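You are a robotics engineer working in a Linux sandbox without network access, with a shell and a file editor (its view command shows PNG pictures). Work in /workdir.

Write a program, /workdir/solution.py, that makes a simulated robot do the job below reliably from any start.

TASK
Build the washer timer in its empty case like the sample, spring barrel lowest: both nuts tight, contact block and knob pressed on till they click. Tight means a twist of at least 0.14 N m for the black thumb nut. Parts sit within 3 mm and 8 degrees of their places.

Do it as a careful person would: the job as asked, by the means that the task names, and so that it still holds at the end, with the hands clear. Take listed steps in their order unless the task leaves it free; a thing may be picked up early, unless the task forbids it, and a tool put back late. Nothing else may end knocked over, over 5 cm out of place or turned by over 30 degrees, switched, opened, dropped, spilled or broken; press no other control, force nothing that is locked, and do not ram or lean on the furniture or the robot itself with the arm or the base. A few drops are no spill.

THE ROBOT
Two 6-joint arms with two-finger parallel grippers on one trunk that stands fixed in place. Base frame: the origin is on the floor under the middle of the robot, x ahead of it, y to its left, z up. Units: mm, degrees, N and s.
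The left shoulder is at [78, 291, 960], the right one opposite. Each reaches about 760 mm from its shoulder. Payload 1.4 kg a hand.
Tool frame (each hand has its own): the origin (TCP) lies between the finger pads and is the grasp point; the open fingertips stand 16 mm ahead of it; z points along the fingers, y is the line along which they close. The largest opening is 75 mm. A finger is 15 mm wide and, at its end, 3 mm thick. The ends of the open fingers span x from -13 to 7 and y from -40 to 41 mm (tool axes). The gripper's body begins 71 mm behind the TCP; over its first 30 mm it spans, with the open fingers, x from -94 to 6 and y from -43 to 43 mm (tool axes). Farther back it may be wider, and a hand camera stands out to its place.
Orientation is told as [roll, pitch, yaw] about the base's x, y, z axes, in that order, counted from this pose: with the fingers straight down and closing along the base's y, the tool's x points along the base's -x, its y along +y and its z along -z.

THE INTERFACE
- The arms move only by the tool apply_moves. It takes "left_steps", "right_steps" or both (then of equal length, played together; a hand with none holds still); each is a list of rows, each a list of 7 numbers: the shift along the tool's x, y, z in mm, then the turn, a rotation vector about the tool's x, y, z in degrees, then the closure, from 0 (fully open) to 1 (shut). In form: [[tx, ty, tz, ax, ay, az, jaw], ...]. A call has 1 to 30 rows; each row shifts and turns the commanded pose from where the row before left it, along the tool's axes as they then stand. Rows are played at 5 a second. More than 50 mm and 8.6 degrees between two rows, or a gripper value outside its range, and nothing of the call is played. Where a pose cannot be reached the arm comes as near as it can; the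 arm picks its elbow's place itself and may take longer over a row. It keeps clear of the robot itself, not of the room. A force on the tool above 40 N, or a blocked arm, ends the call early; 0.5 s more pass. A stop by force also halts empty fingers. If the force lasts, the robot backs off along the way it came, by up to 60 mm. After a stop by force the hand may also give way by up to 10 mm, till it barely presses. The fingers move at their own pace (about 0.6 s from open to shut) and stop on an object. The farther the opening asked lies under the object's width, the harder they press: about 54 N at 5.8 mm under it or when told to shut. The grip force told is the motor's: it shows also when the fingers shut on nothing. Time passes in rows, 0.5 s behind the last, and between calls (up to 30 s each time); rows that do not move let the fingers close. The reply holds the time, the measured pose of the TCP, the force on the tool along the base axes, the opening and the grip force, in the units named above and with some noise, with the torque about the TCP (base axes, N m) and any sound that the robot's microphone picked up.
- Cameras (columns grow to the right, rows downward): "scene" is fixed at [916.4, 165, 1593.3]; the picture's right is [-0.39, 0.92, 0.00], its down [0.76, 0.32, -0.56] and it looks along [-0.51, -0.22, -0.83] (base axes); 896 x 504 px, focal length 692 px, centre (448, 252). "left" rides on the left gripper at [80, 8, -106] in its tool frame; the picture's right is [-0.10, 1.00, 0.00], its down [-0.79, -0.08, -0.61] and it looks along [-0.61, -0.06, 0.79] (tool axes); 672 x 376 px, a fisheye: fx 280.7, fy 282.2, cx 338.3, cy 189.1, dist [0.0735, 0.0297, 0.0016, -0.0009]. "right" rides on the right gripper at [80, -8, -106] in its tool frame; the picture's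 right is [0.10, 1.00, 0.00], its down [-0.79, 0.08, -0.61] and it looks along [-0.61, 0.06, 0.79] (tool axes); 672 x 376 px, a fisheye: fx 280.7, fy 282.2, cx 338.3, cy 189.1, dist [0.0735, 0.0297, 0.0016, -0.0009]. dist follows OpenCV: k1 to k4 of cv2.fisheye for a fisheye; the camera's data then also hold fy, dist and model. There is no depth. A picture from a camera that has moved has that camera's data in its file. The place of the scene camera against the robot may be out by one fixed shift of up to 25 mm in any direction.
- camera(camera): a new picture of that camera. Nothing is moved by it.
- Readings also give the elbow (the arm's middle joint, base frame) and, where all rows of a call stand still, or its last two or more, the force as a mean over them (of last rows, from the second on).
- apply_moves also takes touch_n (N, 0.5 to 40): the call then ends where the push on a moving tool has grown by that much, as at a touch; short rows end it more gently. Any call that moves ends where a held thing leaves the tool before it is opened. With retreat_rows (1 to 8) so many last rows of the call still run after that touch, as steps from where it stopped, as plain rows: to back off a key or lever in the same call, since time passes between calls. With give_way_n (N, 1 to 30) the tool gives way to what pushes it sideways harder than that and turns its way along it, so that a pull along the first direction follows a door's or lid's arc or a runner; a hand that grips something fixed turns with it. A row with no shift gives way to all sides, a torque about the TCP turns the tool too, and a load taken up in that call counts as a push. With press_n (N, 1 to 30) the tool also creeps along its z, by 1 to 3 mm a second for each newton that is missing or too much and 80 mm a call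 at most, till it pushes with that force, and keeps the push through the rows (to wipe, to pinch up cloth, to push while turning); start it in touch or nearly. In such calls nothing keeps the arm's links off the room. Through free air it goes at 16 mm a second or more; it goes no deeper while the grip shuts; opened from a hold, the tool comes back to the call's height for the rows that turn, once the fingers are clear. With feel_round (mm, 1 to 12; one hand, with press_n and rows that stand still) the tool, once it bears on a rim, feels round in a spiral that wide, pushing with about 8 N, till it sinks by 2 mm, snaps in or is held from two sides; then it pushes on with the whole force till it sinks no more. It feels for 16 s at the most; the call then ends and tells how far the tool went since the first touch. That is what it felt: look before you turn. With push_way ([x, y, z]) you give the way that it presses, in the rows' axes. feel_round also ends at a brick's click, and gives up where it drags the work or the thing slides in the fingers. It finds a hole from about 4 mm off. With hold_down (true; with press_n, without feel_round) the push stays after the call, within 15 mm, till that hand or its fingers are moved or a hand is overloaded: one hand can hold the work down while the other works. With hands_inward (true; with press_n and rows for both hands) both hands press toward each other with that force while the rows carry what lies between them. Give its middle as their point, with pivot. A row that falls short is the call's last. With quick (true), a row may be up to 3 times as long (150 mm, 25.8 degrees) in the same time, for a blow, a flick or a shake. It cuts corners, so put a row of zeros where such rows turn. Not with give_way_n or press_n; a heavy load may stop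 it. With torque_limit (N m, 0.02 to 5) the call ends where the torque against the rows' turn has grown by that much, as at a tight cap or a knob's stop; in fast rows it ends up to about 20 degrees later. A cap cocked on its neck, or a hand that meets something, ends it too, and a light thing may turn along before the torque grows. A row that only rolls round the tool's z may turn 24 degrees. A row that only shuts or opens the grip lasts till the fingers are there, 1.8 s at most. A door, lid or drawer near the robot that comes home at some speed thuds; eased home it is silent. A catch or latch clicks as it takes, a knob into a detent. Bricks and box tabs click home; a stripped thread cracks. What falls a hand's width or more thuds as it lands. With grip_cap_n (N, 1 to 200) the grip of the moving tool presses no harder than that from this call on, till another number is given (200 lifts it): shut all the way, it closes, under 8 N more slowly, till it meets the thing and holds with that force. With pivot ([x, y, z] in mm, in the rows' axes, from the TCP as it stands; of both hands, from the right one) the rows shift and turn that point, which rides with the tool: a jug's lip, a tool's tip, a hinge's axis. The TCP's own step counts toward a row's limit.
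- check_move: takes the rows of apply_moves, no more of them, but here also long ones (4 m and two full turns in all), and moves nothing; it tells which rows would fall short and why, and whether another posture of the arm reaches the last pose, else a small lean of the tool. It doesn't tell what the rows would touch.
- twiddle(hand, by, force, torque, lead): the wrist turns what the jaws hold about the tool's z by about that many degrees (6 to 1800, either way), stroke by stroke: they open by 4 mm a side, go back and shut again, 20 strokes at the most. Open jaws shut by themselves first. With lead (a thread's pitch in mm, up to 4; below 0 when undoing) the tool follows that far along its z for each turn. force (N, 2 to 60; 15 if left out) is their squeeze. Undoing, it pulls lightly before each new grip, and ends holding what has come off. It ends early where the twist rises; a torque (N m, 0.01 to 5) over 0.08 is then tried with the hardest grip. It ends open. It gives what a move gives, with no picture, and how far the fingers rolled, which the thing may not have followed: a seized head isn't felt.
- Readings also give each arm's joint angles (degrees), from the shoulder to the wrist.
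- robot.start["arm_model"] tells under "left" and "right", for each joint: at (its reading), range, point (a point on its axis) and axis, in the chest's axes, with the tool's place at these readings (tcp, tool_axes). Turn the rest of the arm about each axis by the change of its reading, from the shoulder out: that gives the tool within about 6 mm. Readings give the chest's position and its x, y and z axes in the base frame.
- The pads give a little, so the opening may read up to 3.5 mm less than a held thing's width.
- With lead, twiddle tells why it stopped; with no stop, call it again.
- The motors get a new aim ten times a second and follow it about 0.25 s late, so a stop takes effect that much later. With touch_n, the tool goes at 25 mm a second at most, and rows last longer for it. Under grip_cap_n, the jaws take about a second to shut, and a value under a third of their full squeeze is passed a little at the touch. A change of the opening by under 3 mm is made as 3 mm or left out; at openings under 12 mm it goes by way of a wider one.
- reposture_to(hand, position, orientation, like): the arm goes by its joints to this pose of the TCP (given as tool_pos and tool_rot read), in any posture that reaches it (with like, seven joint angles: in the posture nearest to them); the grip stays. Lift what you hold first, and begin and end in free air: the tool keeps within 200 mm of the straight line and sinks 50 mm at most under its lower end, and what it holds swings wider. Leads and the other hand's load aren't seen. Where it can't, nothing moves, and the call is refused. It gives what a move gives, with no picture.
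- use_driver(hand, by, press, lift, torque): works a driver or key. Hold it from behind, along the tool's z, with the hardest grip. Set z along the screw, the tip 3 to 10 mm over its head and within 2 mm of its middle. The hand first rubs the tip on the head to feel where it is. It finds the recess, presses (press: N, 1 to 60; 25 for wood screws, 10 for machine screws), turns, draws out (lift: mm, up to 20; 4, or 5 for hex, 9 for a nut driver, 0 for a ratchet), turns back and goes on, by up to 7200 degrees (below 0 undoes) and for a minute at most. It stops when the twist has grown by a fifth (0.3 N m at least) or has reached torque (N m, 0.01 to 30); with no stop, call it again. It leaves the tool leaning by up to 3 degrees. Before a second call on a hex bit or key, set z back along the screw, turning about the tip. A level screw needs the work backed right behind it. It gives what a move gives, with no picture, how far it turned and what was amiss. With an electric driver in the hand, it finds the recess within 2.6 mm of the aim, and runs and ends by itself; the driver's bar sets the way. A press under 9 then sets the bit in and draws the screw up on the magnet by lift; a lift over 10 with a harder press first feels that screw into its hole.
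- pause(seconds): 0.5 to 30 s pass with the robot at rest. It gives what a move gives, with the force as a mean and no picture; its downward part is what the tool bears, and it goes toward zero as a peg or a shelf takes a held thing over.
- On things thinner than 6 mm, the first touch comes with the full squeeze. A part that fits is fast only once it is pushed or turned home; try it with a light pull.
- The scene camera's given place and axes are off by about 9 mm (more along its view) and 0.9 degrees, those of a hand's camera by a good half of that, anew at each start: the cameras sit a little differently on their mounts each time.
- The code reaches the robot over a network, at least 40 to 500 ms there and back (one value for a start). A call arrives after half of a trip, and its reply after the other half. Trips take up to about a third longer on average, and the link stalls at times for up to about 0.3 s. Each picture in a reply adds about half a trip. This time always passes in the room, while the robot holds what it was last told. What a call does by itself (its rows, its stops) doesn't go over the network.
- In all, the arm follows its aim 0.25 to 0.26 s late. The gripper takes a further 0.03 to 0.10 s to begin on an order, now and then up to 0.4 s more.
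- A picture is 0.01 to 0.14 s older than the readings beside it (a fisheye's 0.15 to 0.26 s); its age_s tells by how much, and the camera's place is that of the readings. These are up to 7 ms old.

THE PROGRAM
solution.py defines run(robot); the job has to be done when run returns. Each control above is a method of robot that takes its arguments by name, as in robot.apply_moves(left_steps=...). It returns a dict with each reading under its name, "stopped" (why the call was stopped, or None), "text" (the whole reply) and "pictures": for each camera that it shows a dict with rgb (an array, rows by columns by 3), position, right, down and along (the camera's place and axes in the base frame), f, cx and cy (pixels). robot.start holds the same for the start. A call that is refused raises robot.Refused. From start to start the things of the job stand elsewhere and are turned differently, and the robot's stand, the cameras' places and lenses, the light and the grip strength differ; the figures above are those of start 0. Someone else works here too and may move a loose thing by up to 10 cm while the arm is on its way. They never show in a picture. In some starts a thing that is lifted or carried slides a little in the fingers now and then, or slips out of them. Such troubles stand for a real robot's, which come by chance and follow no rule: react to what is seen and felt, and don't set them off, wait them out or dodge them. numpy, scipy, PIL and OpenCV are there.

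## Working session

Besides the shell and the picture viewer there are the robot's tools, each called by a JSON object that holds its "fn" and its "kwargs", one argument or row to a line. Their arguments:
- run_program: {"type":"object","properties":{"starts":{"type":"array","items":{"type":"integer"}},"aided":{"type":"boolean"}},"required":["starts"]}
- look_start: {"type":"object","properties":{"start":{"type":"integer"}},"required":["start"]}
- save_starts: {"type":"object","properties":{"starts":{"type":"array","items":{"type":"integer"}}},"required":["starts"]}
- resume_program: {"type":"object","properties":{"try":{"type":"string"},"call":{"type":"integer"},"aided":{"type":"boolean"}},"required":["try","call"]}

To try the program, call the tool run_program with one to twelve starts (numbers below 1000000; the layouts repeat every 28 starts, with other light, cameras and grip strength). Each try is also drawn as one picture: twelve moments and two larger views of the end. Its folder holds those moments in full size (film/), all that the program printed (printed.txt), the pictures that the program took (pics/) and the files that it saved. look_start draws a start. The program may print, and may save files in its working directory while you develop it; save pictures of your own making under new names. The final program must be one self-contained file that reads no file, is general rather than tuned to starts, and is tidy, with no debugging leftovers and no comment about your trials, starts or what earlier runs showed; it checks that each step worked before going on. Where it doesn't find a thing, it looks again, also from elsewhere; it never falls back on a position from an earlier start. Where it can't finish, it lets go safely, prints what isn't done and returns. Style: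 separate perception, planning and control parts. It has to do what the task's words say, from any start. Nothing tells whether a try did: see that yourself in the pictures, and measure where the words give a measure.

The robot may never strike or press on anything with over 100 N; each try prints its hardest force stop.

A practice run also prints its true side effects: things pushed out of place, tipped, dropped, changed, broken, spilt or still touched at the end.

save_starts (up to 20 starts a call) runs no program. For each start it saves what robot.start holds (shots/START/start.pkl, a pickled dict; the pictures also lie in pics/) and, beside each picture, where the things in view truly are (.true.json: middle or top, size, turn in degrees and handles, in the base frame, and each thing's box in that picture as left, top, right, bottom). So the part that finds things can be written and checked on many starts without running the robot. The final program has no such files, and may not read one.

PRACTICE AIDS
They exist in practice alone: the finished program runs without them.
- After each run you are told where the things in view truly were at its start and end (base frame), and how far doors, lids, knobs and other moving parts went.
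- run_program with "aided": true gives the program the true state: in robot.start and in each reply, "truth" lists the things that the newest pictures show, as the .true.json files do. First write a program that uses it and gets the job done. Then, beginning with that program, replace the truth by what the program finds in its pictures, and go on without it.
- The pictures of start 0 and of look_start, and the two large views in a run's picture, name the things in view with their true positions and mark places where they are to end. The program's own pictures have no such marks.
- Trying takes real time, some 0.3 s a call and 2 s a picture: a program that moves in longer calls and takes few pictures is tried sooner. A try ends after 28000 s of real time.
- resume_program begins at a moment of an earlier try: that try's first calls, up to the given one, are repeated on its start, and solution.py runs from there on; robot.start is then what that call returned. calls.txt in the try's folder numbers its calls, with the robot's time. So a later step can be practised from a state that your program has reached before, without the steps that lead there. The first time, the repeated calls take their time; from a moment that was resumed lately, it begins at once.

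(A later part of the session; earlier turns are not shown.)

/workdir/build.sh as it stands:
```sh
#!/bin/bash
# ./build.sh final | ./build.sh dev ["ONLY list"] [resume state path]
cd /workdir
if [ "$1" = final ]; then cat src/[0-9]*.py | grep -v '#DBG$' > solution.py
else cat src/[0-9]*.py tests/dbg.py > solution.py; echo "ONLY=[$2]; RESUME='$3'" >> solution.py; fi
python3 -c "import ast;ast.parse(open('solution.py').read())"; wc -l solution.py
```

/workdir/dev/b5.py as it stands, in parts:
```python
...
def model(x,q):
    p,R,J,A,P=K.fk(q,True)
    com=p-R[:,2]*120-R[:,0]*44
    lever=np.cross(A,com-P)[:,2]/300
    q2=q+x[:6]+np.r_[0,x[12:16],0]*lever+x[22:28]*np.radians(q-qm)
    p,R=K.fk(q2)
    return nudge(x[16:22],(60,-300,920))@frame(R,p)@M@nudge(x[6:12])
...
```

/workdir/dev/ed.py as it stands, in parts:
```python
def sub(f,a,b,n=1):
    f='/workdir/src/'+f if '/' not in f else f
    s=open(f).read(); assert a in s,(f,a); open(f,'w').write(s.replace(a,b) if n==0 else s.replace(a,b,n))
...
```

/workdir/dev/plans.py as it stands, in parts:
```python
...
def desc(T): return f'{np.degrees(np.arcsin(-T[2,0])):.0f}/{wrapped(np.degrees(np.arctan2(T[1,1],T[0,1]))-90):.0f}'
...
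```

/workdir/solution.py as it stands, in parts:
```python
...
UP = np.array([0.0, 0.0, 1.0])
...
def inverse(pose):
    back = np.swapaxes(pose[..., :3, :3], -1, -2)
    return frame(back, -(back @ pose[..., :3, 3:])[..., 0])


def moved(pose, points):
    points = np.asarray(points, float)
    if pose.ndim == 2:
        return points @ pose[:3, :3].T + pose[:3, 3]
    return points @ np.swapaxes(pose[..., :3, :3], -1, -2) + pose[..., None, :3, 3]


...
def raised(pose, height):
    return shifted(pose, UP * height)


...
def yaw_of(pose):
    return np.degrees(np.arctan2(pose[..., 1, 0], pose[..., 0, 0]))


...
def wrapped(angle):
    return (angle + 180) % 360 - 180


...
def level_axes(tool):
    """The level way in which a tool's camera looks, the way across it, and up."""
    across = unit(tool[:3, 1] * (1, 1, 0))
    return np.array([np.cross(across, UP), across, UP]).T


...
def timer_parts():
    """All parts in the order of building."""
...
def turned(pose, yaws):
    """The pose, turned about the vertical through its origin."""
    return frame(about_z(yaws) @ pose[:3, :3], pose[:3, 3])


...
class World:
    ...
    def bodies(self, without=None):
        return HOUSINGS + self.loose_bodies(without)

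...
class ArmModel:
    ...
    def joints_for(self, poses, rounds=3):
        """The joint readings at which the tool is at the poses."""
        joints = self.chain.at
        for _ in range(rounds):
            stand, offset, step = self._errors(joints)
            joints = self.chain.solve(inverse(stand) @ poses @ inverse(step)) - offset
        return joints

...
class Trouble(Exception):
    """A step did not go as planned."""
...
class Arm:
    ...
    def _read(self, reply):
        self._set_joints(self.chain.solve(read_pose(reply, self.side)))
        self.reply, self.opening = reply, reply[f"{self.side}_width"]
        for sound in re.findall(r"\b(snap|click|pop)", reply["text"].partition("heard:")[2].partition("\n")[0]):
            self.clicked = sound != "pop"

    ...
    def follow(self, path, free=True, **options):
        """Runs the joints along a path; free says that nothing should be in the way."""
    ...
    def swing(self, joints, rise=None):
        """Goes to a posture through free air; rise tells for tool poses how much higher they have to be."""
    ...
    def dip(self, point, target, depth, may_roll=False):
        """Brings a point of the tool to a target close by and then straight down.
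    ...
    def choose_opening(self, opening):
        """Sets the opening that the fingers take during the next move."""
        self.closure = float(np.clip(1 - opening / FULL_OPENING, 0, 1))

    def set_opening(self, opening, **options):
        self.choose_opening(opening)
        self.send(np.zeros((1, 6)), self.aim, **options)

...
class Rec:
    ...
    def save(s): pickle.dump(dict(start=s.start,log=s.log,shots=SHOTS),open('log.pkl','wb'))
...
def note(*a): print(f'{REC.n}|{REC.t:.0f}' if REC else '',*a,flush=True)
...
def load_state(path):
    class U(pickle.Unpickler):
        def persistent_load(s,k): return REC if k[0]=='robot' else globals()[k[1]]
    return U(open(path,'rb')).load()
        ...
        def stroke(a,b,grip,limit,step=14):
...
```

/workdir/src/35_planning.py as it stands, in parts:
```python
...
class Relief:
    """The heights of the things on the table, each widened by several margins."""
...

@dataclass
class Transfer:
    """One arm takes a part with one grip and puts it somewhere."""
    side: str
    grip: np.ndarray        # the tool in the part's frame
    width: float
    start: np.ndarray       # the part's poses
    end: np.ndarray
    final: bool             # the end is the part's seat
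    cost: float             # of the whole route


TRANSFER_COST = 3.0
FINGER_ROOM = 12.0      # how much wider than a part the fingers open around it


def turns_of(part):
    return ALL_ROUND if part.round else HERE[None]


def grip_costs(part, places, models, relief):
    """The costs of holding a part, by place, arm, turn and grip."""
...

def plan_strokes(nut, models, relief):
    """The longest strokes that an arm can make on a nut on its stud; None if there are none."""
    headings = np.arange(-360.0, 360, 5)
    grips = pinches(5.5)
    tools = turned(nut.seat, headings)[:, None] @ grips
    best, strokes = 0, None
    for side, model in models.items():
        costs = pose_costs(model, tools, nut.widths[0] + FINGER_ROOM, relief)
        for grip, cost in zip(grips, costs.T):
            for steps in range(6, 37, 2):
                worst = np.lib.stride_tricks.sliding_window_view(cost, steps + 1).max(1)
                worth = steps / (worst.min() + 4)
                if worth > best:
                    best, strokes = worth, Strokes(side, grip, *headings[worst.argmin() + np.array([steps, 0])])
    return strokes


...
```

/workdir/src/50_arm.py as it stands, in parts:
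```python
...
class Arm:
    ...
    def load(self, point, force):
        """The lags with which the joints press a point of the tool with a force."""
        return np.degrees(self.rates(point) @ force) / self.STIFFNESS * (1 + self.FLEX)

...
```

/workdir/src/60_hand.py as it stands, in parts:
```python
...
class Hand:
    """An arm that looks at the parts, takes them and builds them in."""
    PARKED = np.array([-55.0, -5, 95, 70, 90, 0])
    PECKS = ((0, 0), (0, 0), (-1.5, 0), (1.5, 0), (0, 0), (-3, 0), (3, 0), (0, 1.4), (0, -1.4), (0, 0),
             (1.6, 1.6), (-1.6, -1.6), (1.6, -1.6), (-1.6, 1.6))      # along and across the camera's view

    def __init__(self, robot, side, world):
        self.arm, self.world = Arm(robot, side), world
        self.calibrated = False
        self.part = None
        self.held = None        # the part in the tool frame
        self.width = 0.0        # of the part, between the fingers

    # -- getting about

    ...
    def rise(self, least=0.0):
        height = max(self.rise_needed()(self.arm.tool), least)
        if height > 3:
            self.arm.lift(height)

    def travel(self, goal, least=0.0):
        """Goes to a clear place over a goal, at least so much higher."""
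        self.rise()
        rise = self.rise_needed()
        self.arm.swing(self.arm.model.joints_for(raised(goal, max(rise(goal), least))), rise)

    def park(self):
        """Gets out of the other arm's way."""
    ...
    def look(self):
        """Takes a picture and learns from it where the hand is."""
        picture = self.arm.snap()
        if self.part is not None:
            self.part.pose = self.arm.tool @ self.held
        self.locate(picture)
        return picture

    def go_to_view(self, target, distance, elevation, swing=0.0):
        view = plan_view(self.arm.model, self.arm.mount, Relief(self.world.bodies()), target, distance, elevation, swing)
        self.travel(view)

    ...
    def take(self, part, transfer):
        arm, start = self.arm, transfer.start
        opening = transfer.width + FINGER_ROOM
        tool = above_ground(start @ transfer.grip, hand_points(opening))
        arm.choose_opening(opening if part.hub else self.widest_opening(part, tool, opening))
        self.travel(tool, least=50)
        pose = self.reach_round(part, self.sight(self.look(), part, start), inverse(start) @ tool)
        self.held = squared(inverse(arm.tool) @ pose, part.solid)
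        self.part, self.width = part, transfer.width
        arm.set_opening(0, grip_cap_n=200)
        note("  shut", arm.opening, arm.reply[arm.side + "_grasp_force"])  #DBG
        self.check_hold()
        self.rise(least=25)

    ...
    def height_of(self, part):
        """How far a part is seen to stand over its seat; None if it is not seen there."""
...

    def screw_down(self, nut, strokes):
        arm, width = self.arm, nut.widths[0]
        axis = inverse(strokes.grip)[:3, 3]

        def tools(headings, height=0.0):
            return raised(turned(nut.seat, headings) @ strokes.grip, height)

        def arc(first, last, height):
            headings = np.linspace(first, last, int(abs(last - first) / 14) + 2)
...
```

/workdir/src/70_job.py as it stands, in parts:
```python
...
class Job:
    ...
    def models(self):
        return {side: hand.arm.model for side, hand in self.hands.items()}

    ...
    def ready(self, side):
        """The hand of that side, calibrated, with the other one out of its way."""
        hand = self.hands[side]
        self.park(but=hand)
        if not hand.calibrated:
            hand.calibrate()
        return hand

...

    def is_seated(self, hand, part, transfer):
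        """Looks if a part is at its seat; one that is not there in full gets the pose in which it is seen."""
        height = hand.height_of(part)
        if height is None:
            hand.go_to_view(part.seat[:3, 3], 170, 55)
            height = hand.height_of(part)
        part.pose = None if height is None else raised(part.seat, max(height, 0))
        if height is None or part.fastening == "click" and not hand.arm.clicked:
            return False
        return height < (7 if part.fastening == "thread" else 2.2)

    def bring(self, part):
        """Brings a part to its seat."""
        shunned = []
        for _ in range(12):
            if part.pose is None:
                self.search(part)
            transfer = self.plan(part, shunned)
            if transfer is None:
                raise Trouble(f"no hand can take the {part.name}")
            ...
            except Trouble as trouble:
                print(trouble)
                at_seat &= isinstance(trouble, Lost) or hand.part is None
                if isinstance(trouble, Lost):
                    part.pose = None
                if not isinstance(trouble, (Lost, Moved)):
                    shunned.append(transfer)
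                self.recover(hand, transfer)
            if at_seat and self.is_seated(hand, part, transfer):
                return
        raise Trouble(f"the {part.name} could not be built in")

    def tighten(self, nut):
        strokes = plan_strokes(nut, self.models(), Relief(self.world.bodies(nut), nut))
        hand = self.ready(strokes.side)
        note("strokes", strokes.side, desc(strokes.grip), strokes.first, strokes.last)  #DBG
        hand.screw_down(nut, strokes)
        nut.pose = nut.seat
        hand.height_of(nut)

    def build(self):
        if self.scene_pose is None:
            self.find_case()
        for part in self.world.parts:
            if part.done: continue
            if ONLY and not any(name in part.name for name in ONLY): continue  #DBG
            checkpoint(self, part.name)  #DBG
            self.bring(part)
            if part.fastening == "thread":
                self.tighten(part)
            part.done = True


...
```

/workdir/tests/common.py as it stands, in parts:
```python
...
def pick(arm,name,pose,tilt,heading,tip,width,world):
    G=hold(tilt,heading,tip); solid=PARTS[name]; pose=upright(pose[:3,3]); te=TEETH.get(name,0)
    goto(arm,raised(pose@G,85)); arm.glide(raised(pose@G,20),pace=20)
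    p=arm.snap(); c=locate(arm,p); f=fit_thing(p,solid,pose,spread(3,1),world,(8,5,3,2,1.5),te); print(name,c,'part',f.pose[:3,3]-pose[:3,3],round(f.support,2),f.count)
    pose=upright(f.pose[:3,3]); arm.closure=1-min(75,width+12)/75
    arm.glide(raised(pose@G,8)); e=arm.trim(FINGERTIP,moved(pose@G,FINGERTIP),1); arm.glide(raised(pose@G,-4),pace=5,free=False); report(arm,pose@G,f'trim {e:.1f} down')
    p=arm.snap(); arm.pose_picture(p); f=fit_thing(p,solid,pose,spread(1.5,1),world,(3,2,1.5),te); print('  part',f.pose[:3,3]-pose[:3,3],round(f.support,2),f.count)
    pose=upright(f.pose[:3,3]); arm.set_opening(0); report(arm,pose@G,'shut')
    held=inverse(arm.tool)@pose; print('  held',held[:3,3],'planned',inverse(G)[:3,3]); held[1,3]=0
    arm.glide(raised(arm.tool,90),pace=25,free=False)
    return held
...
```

```bash
cd /workdir; ls shots | head -40 | tr '\n' ' '; ls shots/0/pics; python3 - <<'E'
import json,glob
f=glob.glob('shots/0/pics/*scene*.true.json')[0]
d=json.load(open(f))
print(type(d))
for t in (d if isinstance(d,list) else d.get('things',d)): print(t)
E
```

```text
0 1 10 11 12 13 14 15 16 17 18 19 2 20 21 22 23 24 25 26 27 3 4 5 6 7 8 9 000_left.json
000_left.png
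000_left.true.json
000_right.json
000_right.png
000_right.true.json
000_scene.json
000_scene.png
000_scene.true.json
<class 'dict'>
{'name': 'spring barrel', 'centre': [315.0, 193.0, 743.0], 'size': [38.0, 38.0, 17.0], 'yaw': 23.0, 'tilt': 0, 'foot_top_z': [735.0, 752.0], 'box': [617, 253, 645, 279]}
{'name': 'white gear', 'centre': [253.0, 128.0, 742.0], 'size': [28.0, 28.0, 14.0], 'yaw': 133.0, 'tilt': 0, 'foot_top_z': [735.0, 749.0], 'box': [589, 213, 609, 230]}
{'name': 'yellow gear', 'centre': [368.0, 233.0, 742.0], 'size': [34.0, 34.0, 14.0], 'yaw': -129.0, 'tilt': 0, 'foot_top_z': [735.0, 749.0], 'box': [634, 294, 661, 317]}
{'name': 'blue gear', 'centre': [370.0, 79.0, 745.0], 'size': [38.0, 38.0, 14.0], 'yaw': 65.0, 'tilt': 0, 'foot_top_z': [738.0, 752.0], 'box': [530, 257, 558, 281]}
{'name': 'brass gear', 'centre': [473.0, -28.0, 743.0], 'size': [46.0, 46.0, 10.0], 'yaw': -104.0, 'tilt': 0, 'foot_top_z': [738.0, 748.0], 'box': [430, 285, 465, 315]}
{'name': 'switch cam', 'centre': [378.0, 5.0, 742.0], 'size': [25.0, 25.0, 8.0], 'yaw': 67.0, 'tilt': 0, 'foot_top_z': [738.0, 746.0], 'box': [484, 246, 503, 264]}
{'name': 'timer top plate', 'centre': [651.0, -247.0, 750.0], 'size': [142.0, 40.0, 4.0], 'yaw': -45.0, 'tilt': 0, 'foot_top_z': [748.0, 752.0], 'box': [186, 317, 299, 378]}
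{'name': 'contact block', 'centre': [456.0, 198.0, 744.0], 'size': [28.0, 12.0, 30.0], 'yaw': -159.0, 'tilt': 90, 'foot_top_z': [738.0, 750.0], 'box': [594, 335, 620, 359]}
{'name': 'black thumb nut', 'centre': [506.0, -123.0, 744.0], 'size': [20.0, 20.0, 12.0], 'yaw': 152.0, 'tilt': 0, 'foot_top_z': [738.0, 750.0], 'box': [368, 286, 383, 302]}
{'name': 'black thumb nut', 'centre': [622.0, -145.0, 744.0], 'size': [20.0, 20.0, 12.0], 'yaw': 106.0, 'tilt': 0, 'foot_top_z': [738.0, 750.0], 'box': [313, 349, 329, 366]}
{'name': 'timer knob', 'centre': [459.0, 77.0, 747.0], 'size': [32.0, 32.0, 19.0], 'yaw': -59.0, 'tilt': 0, 'foot_top_z': [738.0, 757.0], 'box': [509, 303, 534, 330]}
{'name': 'soldering gun plug', 'centre': [242.0, 490.0, 773.0], 'size': [24.0, 16.0, 22.0], 'yaw': -54.0, 'tilt': 0, 'foot_top_z': [762.0, 784.0], 'box': [847, 275, 874, 293]}
{'name': 'fan cord', 'centre': [607.0, 273.0, 742.0], 'corners': [[815.0, 351.0, 746.0], [561.0, 455.0, 773.0], [449.0, 255.0, 738.0], [705.0, 199.0, 738.0]], 'top_z': 777.0, 'box': [542, 358, 805, 504]}
{'name': 'power strip switch', 'centre': [268.0, 509.0, 765.0], 'moves': 'turns', 'axis': [0.81, 0.59, 0.0], 'pivot': [268.0, 509.0, 763.0], 'now': 12.0, 'shut_open': [-12.0, 12.0], 'box': [862, 302, 880, 313]}
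{'name': 'soldering gun cord', 'centre': [282.0, 536.0, 758.0], 'corners': [[417.0, 670.0, 833.0], [417.0, 670.0, 833.0], [191.0, 498.0, 738.0], [279.0, 413.0, 744.0]], 'top_z': 834.0, 'box': [788, 269, 896, 315]}
```

View /workdir/start0/pics/000_scene.png

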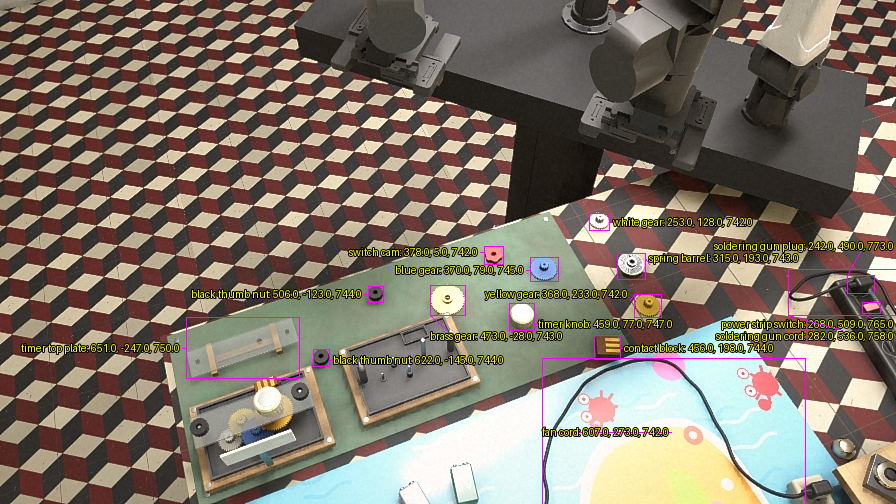

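```bash
cd /workdir/dev; cat plans.py; cat ed.py; cat lib.py | head -80
```

```text
from lib import *
exec(open('/workdir/tests/rec.py').read()); np.set_printoptions(precision=2)
def things(s):
    t={}
    for c in ['scene','left','right']:
        for th in json.load(open(f'/workdir/shots/{s}/pics/000_{c}.true.json'))['things']: t[(th['name'],tuple(th['centre']))]=th
    return list(t.values())
def true_parts(truth,stand):
    parts=timer_parts(); nuts=0
    for p in parts:
        ts=[t for t in truth if p.name in t['name']]; k=0
        if p.name=='thumb nut': k=nuts; nuts+=1
        if k>=len(ts): continue
        t=ts[k]; c=np.array(t['centre']); p.tilt=t.get('tilt',0)
        if p.name=='contact block': p.pose=stand@upright([*c[:2],c[2]-6],t['yaw']-90)@LYING
        elif p.name=='top plate': p.pose=stand@upright([*c[:2],t['foot_top_z'][0]],t['yaw']+90)
        else: p.pose=stand@upright([*c[:2],t['foot_top_z'][0]],t['yaw'])
    return parts
def desc(T): return f'{np.degrees(np.arcsin(-T[2,0])):.0f}/{wrapped(np.degrees(np.arctan2(T[1,1],T[0,1]))-90):.0f}'
def setup(s):
    S=start_of(s); truth=things(s); stand=true_stand(truth); W=World(); W.parts=true_parts(truth,stand)
    return W,{h:ArmModel(Chain(S['arm_model'][h],np.array([0,0,960.])),stand) for h in ('left','right')},stand
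if __name__=='__main__':
  for s in map(int,sys.argv[2:]):
    W,models,stand=setup(s); out=[]; t0=time.time()
    for i,p in enumerate(W.parts):
        o=p.name[:5]+f'({p.pose[0,3]:.0f},{p.pose[1,3]:.0f})'
        if str(i) in sys.argv[1].split(','):
          for n in range(5):
            rel=Relief(W.bodies(p),p); tr=plan_transfer(p,models,rel)
            if tr is None: o+=' NONE'; break
            o+=f' {tr.side[0].upper()}{tr.cost:.0f}[{desc(tr.start@tr.grip)}>{desc(tr.end@tr.grip)}]'+(f'y{tr.grip[1,3]:.0f}' if 'plate' in p.name else 'e' if tr.width==30.3 else '')
            p.pose=tr.end if abs(lean_of(tr.end)-12)>1 else upright(tr.end[:3,3]*(1,1,0),yaw_of(tr.end))
            if tr.final: break
          if p.fastening=='thread': st=plan_strokes(p,models,Relief(W.bodies(p),p)); o+=f' ~{st.side[0]}{desc(st.grip)[:-2]}:{st.first-st.last:.0f}'
          out.append(o)
        p.pose=p.seat
    print(s,f'{time.time()-t0:.0f}s',' | '.join(out),flush=True)
def sub(f,a,b,n=1):
    f='/workdir/src/'+f if '/' not in f else f
    s=open(f).read(); assert a in s,(f,a); open(f,'w').write(s.replace(a,b) if n==0 else s.replace(a,b,n))
def span(f,a,b,new):
    """replace from marker a up to (not including) marker b"""
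    f='/workdir/src/'+f if '/' not in f else f
    s=open(f).read(); i=s.index(a); j=s.index(b,i) if b else len(s); open(f,'w').write(s[:i]+new+s[j:])
"""dev: load the source parts as one namespace"""
import glob,sys,pickle,json,os,time
_src=''.join(open(f).read() for f in sorted(glob.glob('/workdir/src/[0-9]*.py')))+'\ndef note(*a): print(*a)\n'
open('/tmp/_all.py','w').write(_src)
exec(compile(_src,'/tmp/_all.py','exec'))
np.set_printoptions(suppress=True,precision=2,linewidth=200)
def start_of(s): return pickle.load(open(f'/workdir/shots/{s}/start.pkl','rb'))
def rpy2R(r): return Rotation.from_euler('xyz',r,degrees=True).as_matrix()@FINGERS_DOWN
def read_pose(r,h): return frame(rpy2R(r[h+'_tool_rot']),r[h+'_tool_pos'])
def draw(pic,pts=(),scale=2,box=None,im=None,col=(255,0,0),g=0.8,r=14):
    H,W=pic.image.shape[:2]; box=np.array(box if box is not None else (0,0,W,H)).astype(int)
    if im is None:
        M=np.array([[scale,0,(0.5-box[0])*scale-.5],[0,scale,(0.5-box[1])*scale-.5]],float)
        im=cv2.warpAffine((255*pic.image**g).astype(np.uint8),M,(int((box[2]-box[0])*scale),int((box[3]-box[1])*scale)),flags=cv2.INTER_CUBIC)
    for u in pts:
        q=(u-box[:2]+.5)*scale-.5
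        if np.abs(q).max()<5000: cv2.circle(im,(int(round(q[0]*16)),int(round(q[1]*16))),r,col,-1,cv2.LINE_AA,4)
    return im
def sheet(ims,cols,path='/workdir/v/a.png'):
    h=max(i.shape[0] for i in ims); w=max(i.shape[1] for i in ims); n=-(-len(ims)//cols)
    out=np.zeros((n*h,cols*w,3),np.uint8)
    for k,i in enumerate(ims): out[k//cols*h:k//cols*h+i.shape[0],k%cols*w:k%cols*w+i.shape[1]]=i
    cv2.imwrite(path,out[...,::-1])
def label(im,t): cv2.putText(im,str(t),(3,13),cv2.FONT_HERSHEY_SIMPLEX,.45,(255,0,255),1,cv2.LINE_AA); return im
def load(run):
    L=pickle.load(open(f'/workdir/runs/{run}/log.pkl','rb'))
    for n,kw,r,ps in L['log']:
        for p in ps.values(): p['enc']=p['rgb']
    return L
def picture_of(p): return Picture({**p,'rgb':cv2.imdecode(p['enc'],1)})
```

```bash
cd /workdir/dev; python3 - <<'E'
from ed import *
span('60_hand.py','    def screw_down(',None,'''    def stroke(self, nut, strokes):
        """Turns a nut by one stroke and goes back; tells the twist at its end, or inf if the twist stopped it."""
        arm, width = self.arm, nut.widths[0]
        arm.dip(inverse(strokes.grip)[:3, 3], nut.seat[:3, 3] + 6 * UP, 6, may_roll=True)
        arm.set_opening(0)
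        gripped, twist = -5.5 < arm.opening - width < 3, np.nan
        m0, w = moved(arm.tool, inverse(strokes.grip)[:3, 3]) - nut.seat[:3, 3], arm.opening  #DBG
        if gripped:
            arc = arm.model.joints_for(strokes.arc(strokes.first, strokes.last))
            arm.follow(arc[1:], free=False, quick=True, torque_limit=self.HARD_TWIST)
            twist = np.inf if "torque" in (arm.reply["stopped"] or "") else arm.reply[f"{arm.side}_wrist_torque"][2]
        note("  stroke", m0, w, moved(arm.tool, inverse(strokes.grip)[:3, 3]) - nut.seat[:3, 3], f"at {strokes.heading_of(arm.tool):.0f}", "M", arm.reply[arm.side + "_wrist_torque"], arm.reply[arm.side + "_grasp_force"], arm.reply["stopped"])  #DBG
        arm.set_opening(width + FINGER_ROOM)
        back = raised(strokes.arc(strokes.heading_of(arm.tool), strokes.first), 18)
        arm.follow(arm.model.joints_for(np.concatenate([raised(back[:1], -9), back])), quick=True)
        return twist

    def screw_down(self, nut, strokes):
        """Turns a nut until two strokes on end meet a hard twist; tells whether they did."""
        arm, span = self.arm, strokes.first - strokes.last
        arm.choose_opening(nut.widths[0] + FINGER_ROOM)
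        self.travel(strokes.tools(strokes.last))
        for heading in (strokes.last, strokes.last + span / 2):
            arm.swing(arm.model.joints_for(raised(strokes.tools(heading), 25)))
            self.look()
        arm.follow(arm.model.joints_for(raised(strokes.arc(strokes.last + span / 2, strokes.first), 18)))
        twists, hard, missed = [], 0, 0
        while hard < 2 and missed < 3 and len(twists) * span < 9 * 360:
            if missed or len(twists) % 8 == 0:
                self.look()
            twist = self.stroke(nut, strokes)
            missed = missed + 1 if np.isnan(twist) else 0
            if not missed:
                running = np.median([t for t in twists if np.isfinite(t)] or [0.15])
                hard = hard + 1 if twist > running + self.HARD_TWIST else 0
                twists.append(twist)
        self.rise(least=30)
        return hard == 2
''')
sub('60_hand.py','''    def __init__(self, robot, side, world):''','''    HARD_TWIST = 0.2    # N m beyond the friction of the joints

    def __init__(self, robot, side, world):''')
sub('60_hand.py','''along and across the camera's view

    HARD''','''along and across the camera's view
    HARD''')
span('35_planning.py','@dataclass\nclass Strokes','def plan_strokes','''@dataclass
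class Strokes:
    """How an arm turns a nut: with one grip, from the first heading down to the last."""
    side: str
    seat: np.ndarray
    grip: np.ndarray
    first: float
    last: float

    def tools(self, headings):
        return turned(self.seat, headings) @ self.grip

    def arc(self, start, end):
        return self.tools(np.linspace(start, end, int(abs(end - start) / 14) + 2))

    def heading_of(self, tool):
        middle = (self.first + self.last) / 2
        return middle + wrapped(yaw_of(level_axes(tool)) - middle)


''')
sub('35_planning.py','''                    best, strokes = worth, Strokes(side, grip, *headings[worst.argmin() + np.array([steps, 0])])''','''                    last = headings[worst.argmin()]
                    best, strokes = worth, Strokes(side, nut.seat, grip, last + 5 * steps, last)''')
sub('60_hand.py','arm.set_opening(0, grip_cap_n=200)','arm.set_opening(0)')
span('70_job.py','    def tighten(','    def build(','''    def tighten(self, nut):
        """Screws a nut down on its stud and looks if it lies on the plate."""
        strokes = plan_strokes(nut, self.models(), Relief(self.world.bodies(nut), nut))
        if strokes is None:
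            raise Trouble("no hand can turn the thumb nut")
        hand = self.ready(strokes.side)
        note("strokes", strokes.side, desc(strokes.grip), strokes.first, strokes.last)  #DBG
        tight = hand.screw_down(nut, strokes)
        height = self.look_at_seat(hand, nut)
        return tight and height is not None and height < 1.5

''')
span('70_job.py','    def is_seated(','    def bring(','''    def look_at_seat(self, hand, part):
        """How far a part is seen to stand over its seat; None if it is not there."""
        height = hand.height_of(part)
        if height is None:
            hand.go_to_view(part.seat[:3, 3], 170, 55)
            height = hand.height_of(part)
        part.pose = None if height is None else raised(part.seat, max(height, 0))
        return height

    def is_seated(self, hand, part):
        height = self.look_at_seat(hand, part)
        if height is None or part.fastening == "click" and not hand.arm.clicked:
            return False
        return height < (7 if part.fastening == "thread" else 2.2)

''')
sub('70_job.py','self.is_seated(hand, part, transfer)','self.is_seated(hand, part)')
sub('70_job.py','''                self.tighten(part)
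''','''                note("tight", self.tighten(part))
''')
E
cd /workdir; ./build.sh dev; cat > tests/x2.py <<'E'

def run(robot):
    global REC
    REC=Rec(robot)
    try:
        job,REC.n=load_state('/workdir/runs/018_start0/state_297.pkl'); fresh=timer_parts()
        for p,q in zip(job.world.parts,fresh): q.pose,q.done=p.pose,p.done
        job.world.parts=fresh; nut=fresh[8]; nut.pose=nut.seat
        hand=job.hands['right']; arm=hand.arm; arm.aim=None; arm._read(robot.start); arm.set_opening(32,grip_cap_n=200)
        note('tight',job.tighten(nut)); nut.done=True
        job.build(); job.park()
    except Exception: traceback.print_exc(file=__import__('sys').stdout)
    finally: note('END pics',REC.pics); REC.save()
E
cat tests/x2.py >> solution.py; cd dev; timeout 550 python3 plans.py 8,9 4 6 14 20 21
```

```text
2069 solution.py
4 2s thumb(-141,106) L5[35/-78>35/-70] ~l45:80 | thumb(-13,-99) NONE ~l20:150
6 2s thumb(-127,46) R6[40/-13>40/-20] ~r45:50 | thumb(69,25) NONE ~l30:130
14 2s thumb(-88,254) L5[35/-98>35/-70] ~l45:80 | thumb(72,-74) NONE ~l20:150
20 2s thumb(-79,245) R4[30/-1>30/-30] ~r45:100 | thumb(-30,-91) NONE ~r30:120
21 2s thumb(10,-94) NONE ~r10:180 | thumb(73,8) R3[10/3>10/-10] ~r10:180
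```

{"fn": "resume_program", "kwargs": {
  "try": "018_start0",
  "call": 452,
  "aided": true
}}

```text
start 0: the program ran to its end; ended at 1048 s after 117 calls; force stops 0; side effects: none; picture: runs/020_start0/film.png
truly, at the start (base frame, mm): spring barrel middle [315.0, 193.0, 743.0], turned 23.0 degrees; white gear middle [253.0, 128.0, 742.0], turned 133.0 degrees; yellow gear middle [368.0, 233.0, 742.0], turned -129.0 degrees; blue gear middle [370.0, 79.0, 745.0], turned 65.0 degrees; brass gear middle [473.0, -28.0, 743.0], turned -104.0 degrees; switch cam middle [378.0, 5.0, 742.0], turned 67.0 degrees; timer top plate middle [651.0, -247.0, 750.0], turned -45.0 degrees; contact block middle [456.0, 198.0, 744.0], turned -159.0 degrees; black thumb nut middle [506.0, -123.0, 744.0], turned 152.0 degrees; black thumb nut middle [622.0, -145.0, 744.0], turned 106.0 degrees; timer knob middle [459.0, 77.0, 747.0], turned -59.0 degrees; soldering gun plug middle [242.0, 490.0, 773.0], turned -54.0 degrees; fan cord middle [607.0, 273.0, 742.0]; power strip switch middle [268.0, 509.0, 765.0], turned to 12.0 degrees (shut -12.0, open 12.0); soldering gun cord middle [282.0, 536.0, 758.0]
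truly, at the end (base frame, mm): white gear middle [620.0, -54.0, 762.0], turned 53.0 degrees; yellow gear middle [597.0, -50.0, 767.0], turned 163.0 degrees; blue gear middle [601.0, -25.0, 772.0], turned 98.0 degrees; brass gear middle [573.0, -18.0, 775.0], turned -104.0 degrees; timer top plate middle [589.0, -33.0, 793.0], turned -45.0 degrees; contact block middle [548.0, -43.0, 768.0], turned 135.0 degrees; black thumb nut middle [546.0, 9.0, 806.0], turned 154.0 degrees; black thumb nut middle [631.0, -76.0, 801.0], turned 4.0 degrees; timer knob middle [573.0, -18.0, 806.0], turned -98.0 degrees; soldering gun plug middle [242.0, 490.0, 773.0], turned -54.0 degrees; power strip switch middle [268.0, 509.0, 765.0], turned to 12.0 degrees (shut -12.0, open 12.0); soldering gun cord middle [282.0, 536.0, 758.0]; power strip middle [307.0, 538.0, 748.0], turned -54.0 degrees; red multimeter probe middle [250.0, 697.0, 739.0], turned 115.0 degrees; black analogue probe middle [371.0, 694.0, 784.0], turned 167.0 degrees; red clip jaw middle [251.0, 765.0, 787.0], turned to -0.0 degrees (shut 0.0, open 28.0)
truly, parts that move: power strip switch turns from -12 (shut) to 12 (open) degrees: 12 at the start, 12 to 12 on the way, 12 at the end; red clip jaw turns from 0 (shut) to 28 (open) degrees: -0 at the start, -0 to -0 on the way, -0 at the end
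.0 -0.0 0.1 -0.0 -0.1 -0.0] 
367|970   hover [-0.3 0.0 -0.5 -0.1 0.2 -0.0]
368|973   peck [-1.2 0.3 -4.8 -0.3 0.7 -0.2]
371|976      cam 0.90/815 s4 [-0.6 -0.3 -0.4]
371|976   check 0.86/72 height 4.4 lean 0 0.9 0.8 0.8 0.8 0.1
371|976 strokes right 40/0 40.0 -70.0
374|983      cam 0.70/525 s0 [-0.1 0.5 0.2]
376|987      cam 0.78/666 s1 [0.5 -0.4 0.4]
378|990      cam 0.92/177 s4 [1.4 -0.8 -0.1]
381|995   !! stopped in row 4 (right hand): the torque grew by the amount asked; the commanded pose is now the measured one
381|995   stroke [0.2 -1.9 -2.0] 18.9 [-1.5 -3.0 -1.5] at 24 M [-0.03, 0.29, -0.08] 54.3 stopped in row 4 (right hand): the torque grew by the amount asked; the commanded pose is now the measured one
387|1003   !! stopped in row 4 (right hand): the torque grew by the amount asked; the commanded pose is now the measured one
387|1003   stroke [2.6 -0.4 -0.1] 18.5 [1.8 -1.9 0.1] at 32 M [-0.1, 0.31, -0.05] 54.1 stopped in row 4 (right hand): the torque grew by the amount asked; the commanded pose is now the measured one
392|1008      cam 0.91/114 s3 [-0.4 0.4 -0.1]
392|1008   check 0.85/70 height 4.9 lean 0 0.1 0.8 0.8 0.8 0.1
392|1008 tight False
392|1008 checkpoint knob
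392|1008 == knob right 5 [-12.0 170.0 0.0] 30/-10 [0.0 22.0 57.7] 30/-50
394|1013      cam 0.78/812 s1 [0.4 0.1 0.3]
394|1013    sight 0.80 [-2.0 0.0 0.0]
394|1013    fit 0.68/97 sink 0.3 [1.7 -0.0 0.0] [-12.3 170.0 0.0] lean 0
396|1016      cam 0.76/708 s3 [-0.3 -0.3 0.3]
396|1016    fit 0.59/105 sink 0.2 [0.5 0.0 -0.3] [-12.1 169.7 0.0] lean 1
397|1018   deepen -2.3
399|1019      cam 0.79/618 s2 [-0.2 -0.1 0.3]
399|1019    fit 0.60/110 sink 0.2 [0.0 0.2 -0.3] [-12.2 169.8 0.0] lean 0
399|1019   at grip: ahead 0.2 aside 0.6 deep -0.1 open 64
400|1021   shut 30.7 54.3
403|1026      cam 0.83/640 s1 [-0.5 -0.3 0.1]
403|1026    held 0.16,0.53/59 [-0.4 0.1 2.7 -0.0 4.6 0.0] SLID
405|1028      cam 0.82/810 s2 [0.5 0.1 0.4]
405|1028    held 0.46,0.46/59 [0.1 -0.1 0.1 -0.0 -0.0 -0.0] 
405|1028   hover [-1.0 0.0 4.0 -0.2 0.4 0.6]
406|1031   peck [-1.1 0.3 -6.2 -1.0 0.0 1.6]
407|1032   press 4.0 [0.1 0.9 3.5 -0.9 -0.3 1.7] [1.0, 0.3, 4.4]
408|1033   press 8.0 [1.2 1.4 3.1 -0.8 -0.5 1.7] [0.1, -0.2, 10.1]
409|1035   !! heard: snap
409|1035   press 12.0 [1.3 2.5 2.1 -0.6 -0.5 1.9] [-2.1, -1.4, 15.1]
410|1036   eased [-2.0 0.5 1.4 -1.3 0.3 1.9] [-6.1, -4.6, 3.1]
413|1041      cam 0.85/602 s2 [0.3 0.2 -0.3]
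413|1041   check 0.63/102 height 1.6 lean 1 0.6 0.6 0.5 0.1 0.1
414|1048 END pics 22
```

```bash
cd /workdir; head -70 runs/020_start0/printed.txt | cut -c1-230; ls runs/020_start0 runs/020_start0/pics | head -60
```

```text
299|854   !! left hand out of reach, approached as far as the arm can: row 7 (row 7: joint 4 at its end (1 is at the shoulder); short by 29.0 mm and 3.0 degrees)
299|854   short [26.5 3.8 10.4 -16.5 -1.0 7.8]
301|857 strokes right 45/0 20.0 -70.0
306|867      cam 0.70/235 s4 [-0.4 0.7 -1.5]
308|870      cam 0.67/619 s1 [0.6 -0.3 0.4]
310|874      cam 0.76/557 s2 [0.5 -0.6 -0.1]
313|880   stroke [-0.8 -0.7 -1.5] 18.5 [1.2 -0.9 -1.0] at -68 M [-0.05, 0.12, 0.3] 53.8 None
318|890   !! stopped in row 4 (right hand): the held thing left the tool; the commanded pose is now the measured one
318|890   stroke [-1.0 -1.5 0.0] 18.7 [4.2 1.7 15.1] at -17 M [0.02, 0.02, 0.01] 41.2 stopped in row 4 (right hand): the held thing left the tool; the commanded pose is now the measured one
324|900   stroke [-2.6 -3.4 -4.1] 18.6 [1.6 -0.6 -2.8] at -68 M [0.03, 0.1, 0.37] 53.3 None
329|910   !! stopped in row 6 (right hand): the held thing left the tool; the commanded pose is now the measured one
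329|910   stroke [1.4 0.9 4.1] 18.5 [3.5 11.6 -3.0] at -39 M [-0.03, 0.02, 0.0] 41.8 stopped in row 6 (right hand): the held thing left the tool; the commanded pose is now the measured one
335|920   !! stopped in row 4 (right hand): the held thing left the tool; the commanded pose is now the measured one
335|920   stroke [-0.8 -3.2 2.9] 18.7 [3.1 0.5 11.2] at -16 M [0.01, 0.0, 0.03] 42.2 stopped in row 4 (right hand): the held thing left the tool; the commanded pose is now the measured one
341|930   stroke [1.8 -0.8 -1.9] 18.9 [2.5 -2.2 -1.0] at -68 M [-0.03, 0.12, 0.31] 54.1 None
346|941   stroke [0.6 -0.5 -3.1] 18.7 [1.9 -1.4 -2.4] at -68 M [0.01, 0.1, 0.42] 53.9 None
350|946      cam 0.82/428 s3 [-0.3 0.3 0.1]
350|946   check 0.78/70 height 0.0 lean 1 0.8 0.8 0.1 0.3 0.3
350|946 tight True
350|946 checkpoint thumb nut
350|946 == thumb nut right 4 [-121.0 -5.0 0.0] 25/-30 [0.0 60.0 56.7] 25/-10
352|951      cam 0.77/814 s1 [0.4 -0.4 -0.6]
352|951    sight 0.65 [-1.0 0.0 0.0]
352|951    fit 0.85/72 sink 0.3 [0.3 0.1 0.0] [-121.7 -4.9 0.0] lean 0
354|953      cam 0.78/498 s1 [0.0 0.1 0.1]
354|953    fit 0.64/69 sink 0.3 [-0.3 0.2 -0.1] [-122.0 -4.6 0.0] lean 0
356|955      cam 0.74/427 s4 [0.2 0.2 0.3]
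356|955    fit 0.53/69 sink 0.3 [-0.2 -0.5 -0.3] [-122.0 -4.9 -0.0] lean 0
356|955   at grip: ahead 3.1 aside -0.2 deep 2.7 open 52
359|959      cam 0.77/487 s4 [-0.3 -0.2 -0.2]
359|959    fit 0.67/69 sink 0.3 [0.5 0.8 0.2] [-121.8 -4.3 0.0] lean 0
361|961      cam 0.76/456 s1 [0.1 -0.0 0.1]
361|961    fit 0.57/69 sink 0.3 [-0.2 -0.4 -0.1] [-121.9 -4.7 -0.0] lean 0
361|961   at grip: ahead 0.5 aside 0.6 deep 0.5 open 52
362|962   shut 18.3 54.1
365|968      cam 0.87/790 s1 [-0.6 -0.6 0.1]
365|968    held 0.79,0.85/49 [0.8 0.1 0.7 -0.0 -0.1 0.0] 
367|970      cam 0.82/920 s4 [0.6 0.2 0.1]
367|970    held 0.78,0.78/51 [0.0 -0.0 0.1 -0.0 -0.1 -0.0] 
367|970   hover [-0.3 0.0 -0.5 -0.1 0.2 -0.0]
368|973   peck [-1.2 0.3 -4.8 -0.3 0.7 -0.2]
371|976      cam 0.90/815 s4 [-0.6 -0.3 -0.4]
371|976   check 0.86/72 height 4.4 lean 0 0.9 0.8 0.8 0.8 0.1
371|976 strokes right 40/0 40.0 -70.0
374|983      cam 0.70/525 s0 [-0.1 0.5 0.2]
376|987      cam 0.78/666 s1 [0.5 -0.4 0.4]
378|990      cam 0.92/177 s4 [1.4 -0.8 -0.1]
381|995   !! stopped in row 4 (right hand): the torque grew by the amount asked; the commanded pose is now the measured one
381|995   stroke [0.2 -1.9 -2.0] 18.9 [-1.5 -3.0 -1.5] at 24 M [-0.03, 0.29, -0.08] 54.3 stopped in row 4 (right hand): the torque grew by the amount asked; the commanded pose is now the measured one
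387|1003   !! stopped in row 4 (right hand): the torque grew by the amount asked; the commanded pose is now the measured one
387|1003   stroke [2.6 -0.4 -0.1] 18.5 [1.8 -1.9 0.1] at 32 M [-0.1, 0.31, -0.05] 54.1 stopped in row 4 (right hand): the torque grew by the amount asked; the commanded pose is now the measured one
392|1008      cam 0.91/114 s3 [-0.4 0.4 -0.1]
392|1008   check 0.85/70 height 4.9 lean 0 0.1 0.8 0.8 0.8 0.1
392|1008 tight False
392|1008 checkpoint knob
392|1008 == knob right 5 [-12.0 170.0 0.0] 30/-10 [0.0 22.0 57.7] 30/-50
394|1013      cam 0.78/812 s1 [0.4 0.1 0.3]
394|1013    sight 0.80 [-2.0 0.0 0.0]
394|1013    fit 0.68/97 sink 0.3 [1.7 -0.0 0.0] [-12.3 170.0 0.0] lean 0
396|1016      cam 0.76/708 s3 [-0.3 -0.3 0.3]
396|1016    fit 0.59/105 sink 0.2 [0.5 0.0 -0.3] [-12.1 169.7 0.0] lean 1
397|1018   deepen -2.3
399|1019      cam 0.79/618 s2 [-0.2 -0.1 0.3]
399|1019    fit 0.60/110 sink 0.2 [0.0 0.2 -0.3] [-12.2 169.8 0.0] lean 0
399|1019   at grip: ahead 0.2 aside 0.6 deep -0.1 open 64
400|1021   shut 30.7 54.3
403|1026      cam 0.83/640 s1 [-0.5 -0.3 0.1]
403|1026    held 0.16,0.53/59 [-0.4 0.1 2.7 -0.0 4.6 0.0] SLID
405|1028      cam 0.82/810 s2 [0.5 0.1 0.4]
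405|1028    held 0.46,0.46/59 [0.1 -0.1 0.1 -0.0 -0.0 -0.0] 
runs/020_start0:
calls.txt
film
film.png
log.pkl
pics
printed.txt
solution.py
state_350.pkl
state_392.pkl

runs/020_start0/pics:
514_right.json
514_right.png
516_right.json
516_right.png
518_right.json
518_right.png
560_right.json
560_right.png
562_right.json
562_right.png
564_right.json
564_right.png
566_right.json
566_right.png
569_right.json
569_right.png
571_right.json
571_right.png
575_right.json
575_right.png
577_right.json
577_right.png
581_right.json
581_right.png
584_right.json
584_right.png
586_right.json
586_right.png
588_right.json
588_right.png
603_right.json
603_right.png
605_right.json
605_right.png
607_right.json
607_right.png
610_right.json
610_right.png
614_right.json
614_right.png
616_right.json
616_right.png
624_right.json
624_right.png
```

View /workdir/runs/020_start0/film.png

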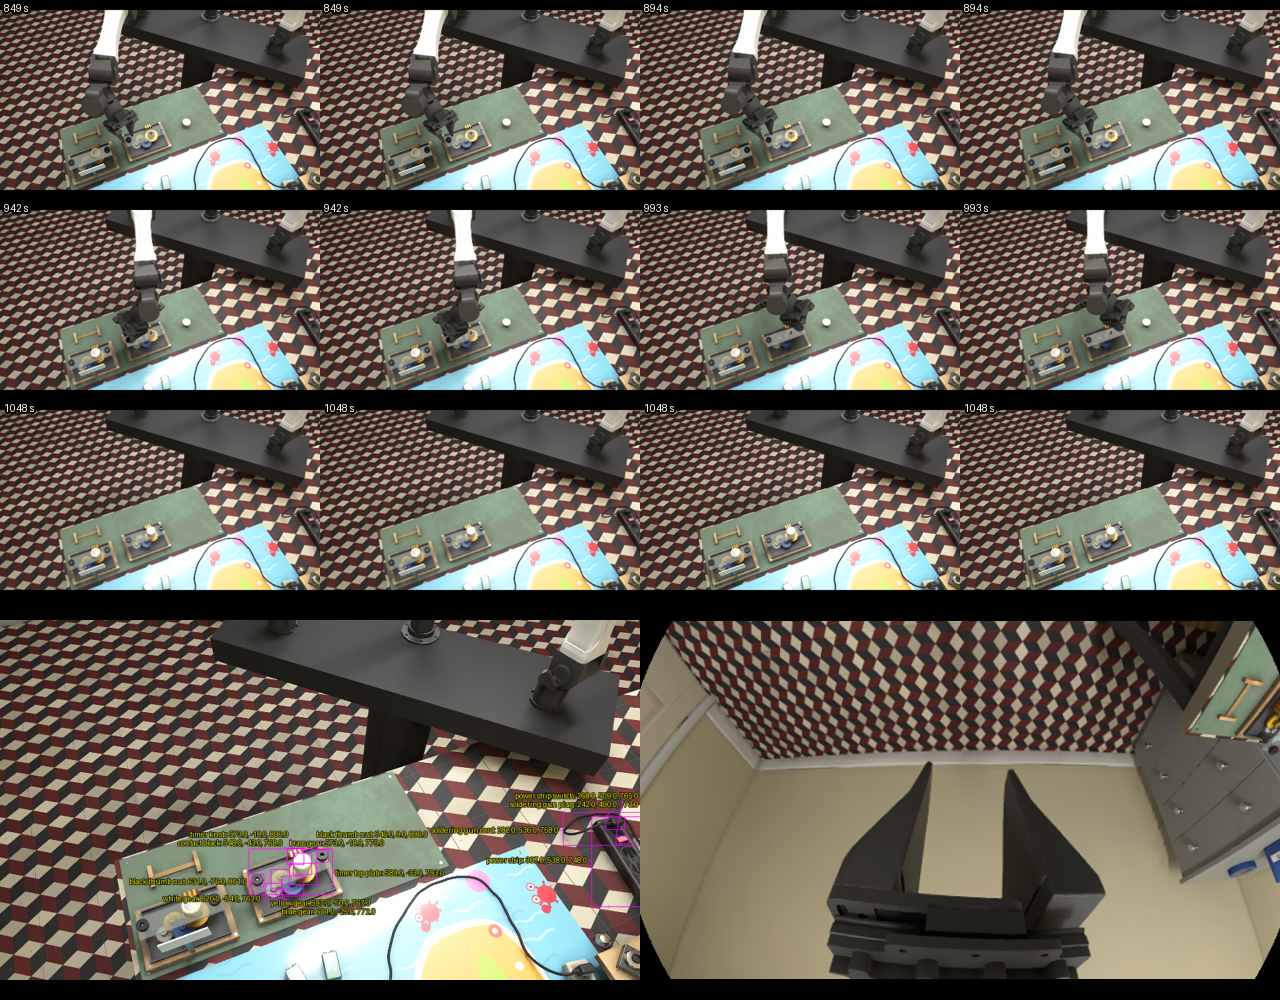

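```bash
cd /workdir; python3 - <<'E'
import cv2,numpy as np
a=[cv2.imread(f'runs/020_start0/pics/{n}_right.png') for n in (605,607,624,518)]
cv2.imwrite('v/a.png',np.vstack([np.hstack(a[:2]),np.hstack(a[2:])]))
E
cd dev; cat k3.py | head -50; timeout 500 python3 k3.py knob 020_start0
```

```text
exec(open('/workdir/dev/dims.py').read())
import re
def views(name,runs,minsup=0.3):
    out=[]; k=[i for i,p in enumerate(P) if name in p.name][0]
    for run in runs:
        cur=None; camok=False
        for l in open(glob.glob(f'/workdir/runs/{run}*')[0]+'/printed.txt'):
            if ' == ' in l: cur=name in l
            m=re.match(r'(\d+)\|\d+\s+cam (\S+)/(\d+)',l)
            if ' cam ' in l and 'switch' not in l: camok=bool(m) and float(m[2])*int(m[3])>200
            m=re.match(r'(\d+)\|\d+\s+fit (\S+)/\d+ sink \S+ \[.*?\] \[(.*?)\] lean (\d+)',l)
            if m and cur and camok and float(m[2])>minsup and int(m[4])<2:
                L=get(run,int(m[1]),k); kk=k
                pos=np.array(m[3].split(),float)
                if name=='nut':
                    s=LOGS[glob.glob(f'/workdir/runs/{run}*')[0].split('/')[-1]]['shots'][int(m[1])]
                    kk=min((8,9),key=lambda j:length(s['parts'][j][:3,3]-pos)); L=get(run,int(m[1]),kk)
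                q=World.settled(P[k],frame(L[2][:3,:3],pos))
                if name=='plate': q[2,3]=10
                out.append([q,[L[:2]],(3,3,.3,.01,.01,.01 if P[k].round else 2)])
            m=re.match(r'(\d+)\|\d+\s+check ',l)
            if m and cur and camok and name!='nut':
                L=get(run,int(m[1]),k); out.append([P[k].seat,[L[:2]],(.3,.3,.3,.01,.01,.01)])
    return out
runs=sys.argv[2:]; name=sys.argv[1]; G=views(name,runs); print(len(G))
import builtins
col={'barrel':'grey','white':'white','yellow':'yellow','blue':'blue','brass':'brass','cam':'red','nut':'black','knob':'cream'}.get(name)
part=[p for p in P if name in p.name][0]; c=part.solid.cylinders
if name in('barrel','white','yellow','blue','brass'):
    bundle(lambda r1,h1,r2,h2,b: stack(b,(r1,h1,col),(r2,h2,col)),dict(r1=c[0,2]+.013,h1=c[0,4]+.011,r2=c[1,2]+.012,h2=c[1,4]+.027,b=c[2,2]+.01),G,part.teeth,True,half=55)
elif name in('cam','nut'):
    bundle(lambda r1,h1,b: stack(b,(r1,h1,col)),dict(r1=c[0,2]+.013,h1=c[0,4]+.011,b=c[1,2]+.01),G,part.teeth,True,half=40)
elif name=='knob':
    bundle(lambda r1,h1,r2,h2: stack(0,(r1,h1,col),(r2,h2,col)),dict(r1=c[0,2]+.013,h1=c[0,4]+.011,r2=c[1,2]+.012,h2=c[1,4]+.027),G,part.teeth,True,half=50)
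elif name=='plate':
    bundle(lambda a,b,p,s,r1,r2,h: Solid([(-a,a,-b,b,0,h,'clear')],[(0,y,r,h-.1,h+.02,'bore') for y,r in((-p,r1),(p,r1),(s,r2))],spacing=1.5),dict(a=20.01,b=71.01,p=60,s=22,r1=3.05,r2=3.5,h=4.01),G,0,True,half=150,reaches=(12,8,6,4,3,2,2,1.5))
4
support 0.67 r1=15.80±0.07 h1=17.25±0.29 r2=13.92±0.09 h2=19.32±0.29
[[-0.7  -0.17 -0.04  0.   -0.    0.  ]
 [-1.16  0.17 -0.06  0.    0.    0.  ]
 [-1.35  0.08 -0.04  0.   -0.    0.  ]
 [ 0.08 -0.11  0.27 -0.   -0.   -0.  ]]
```

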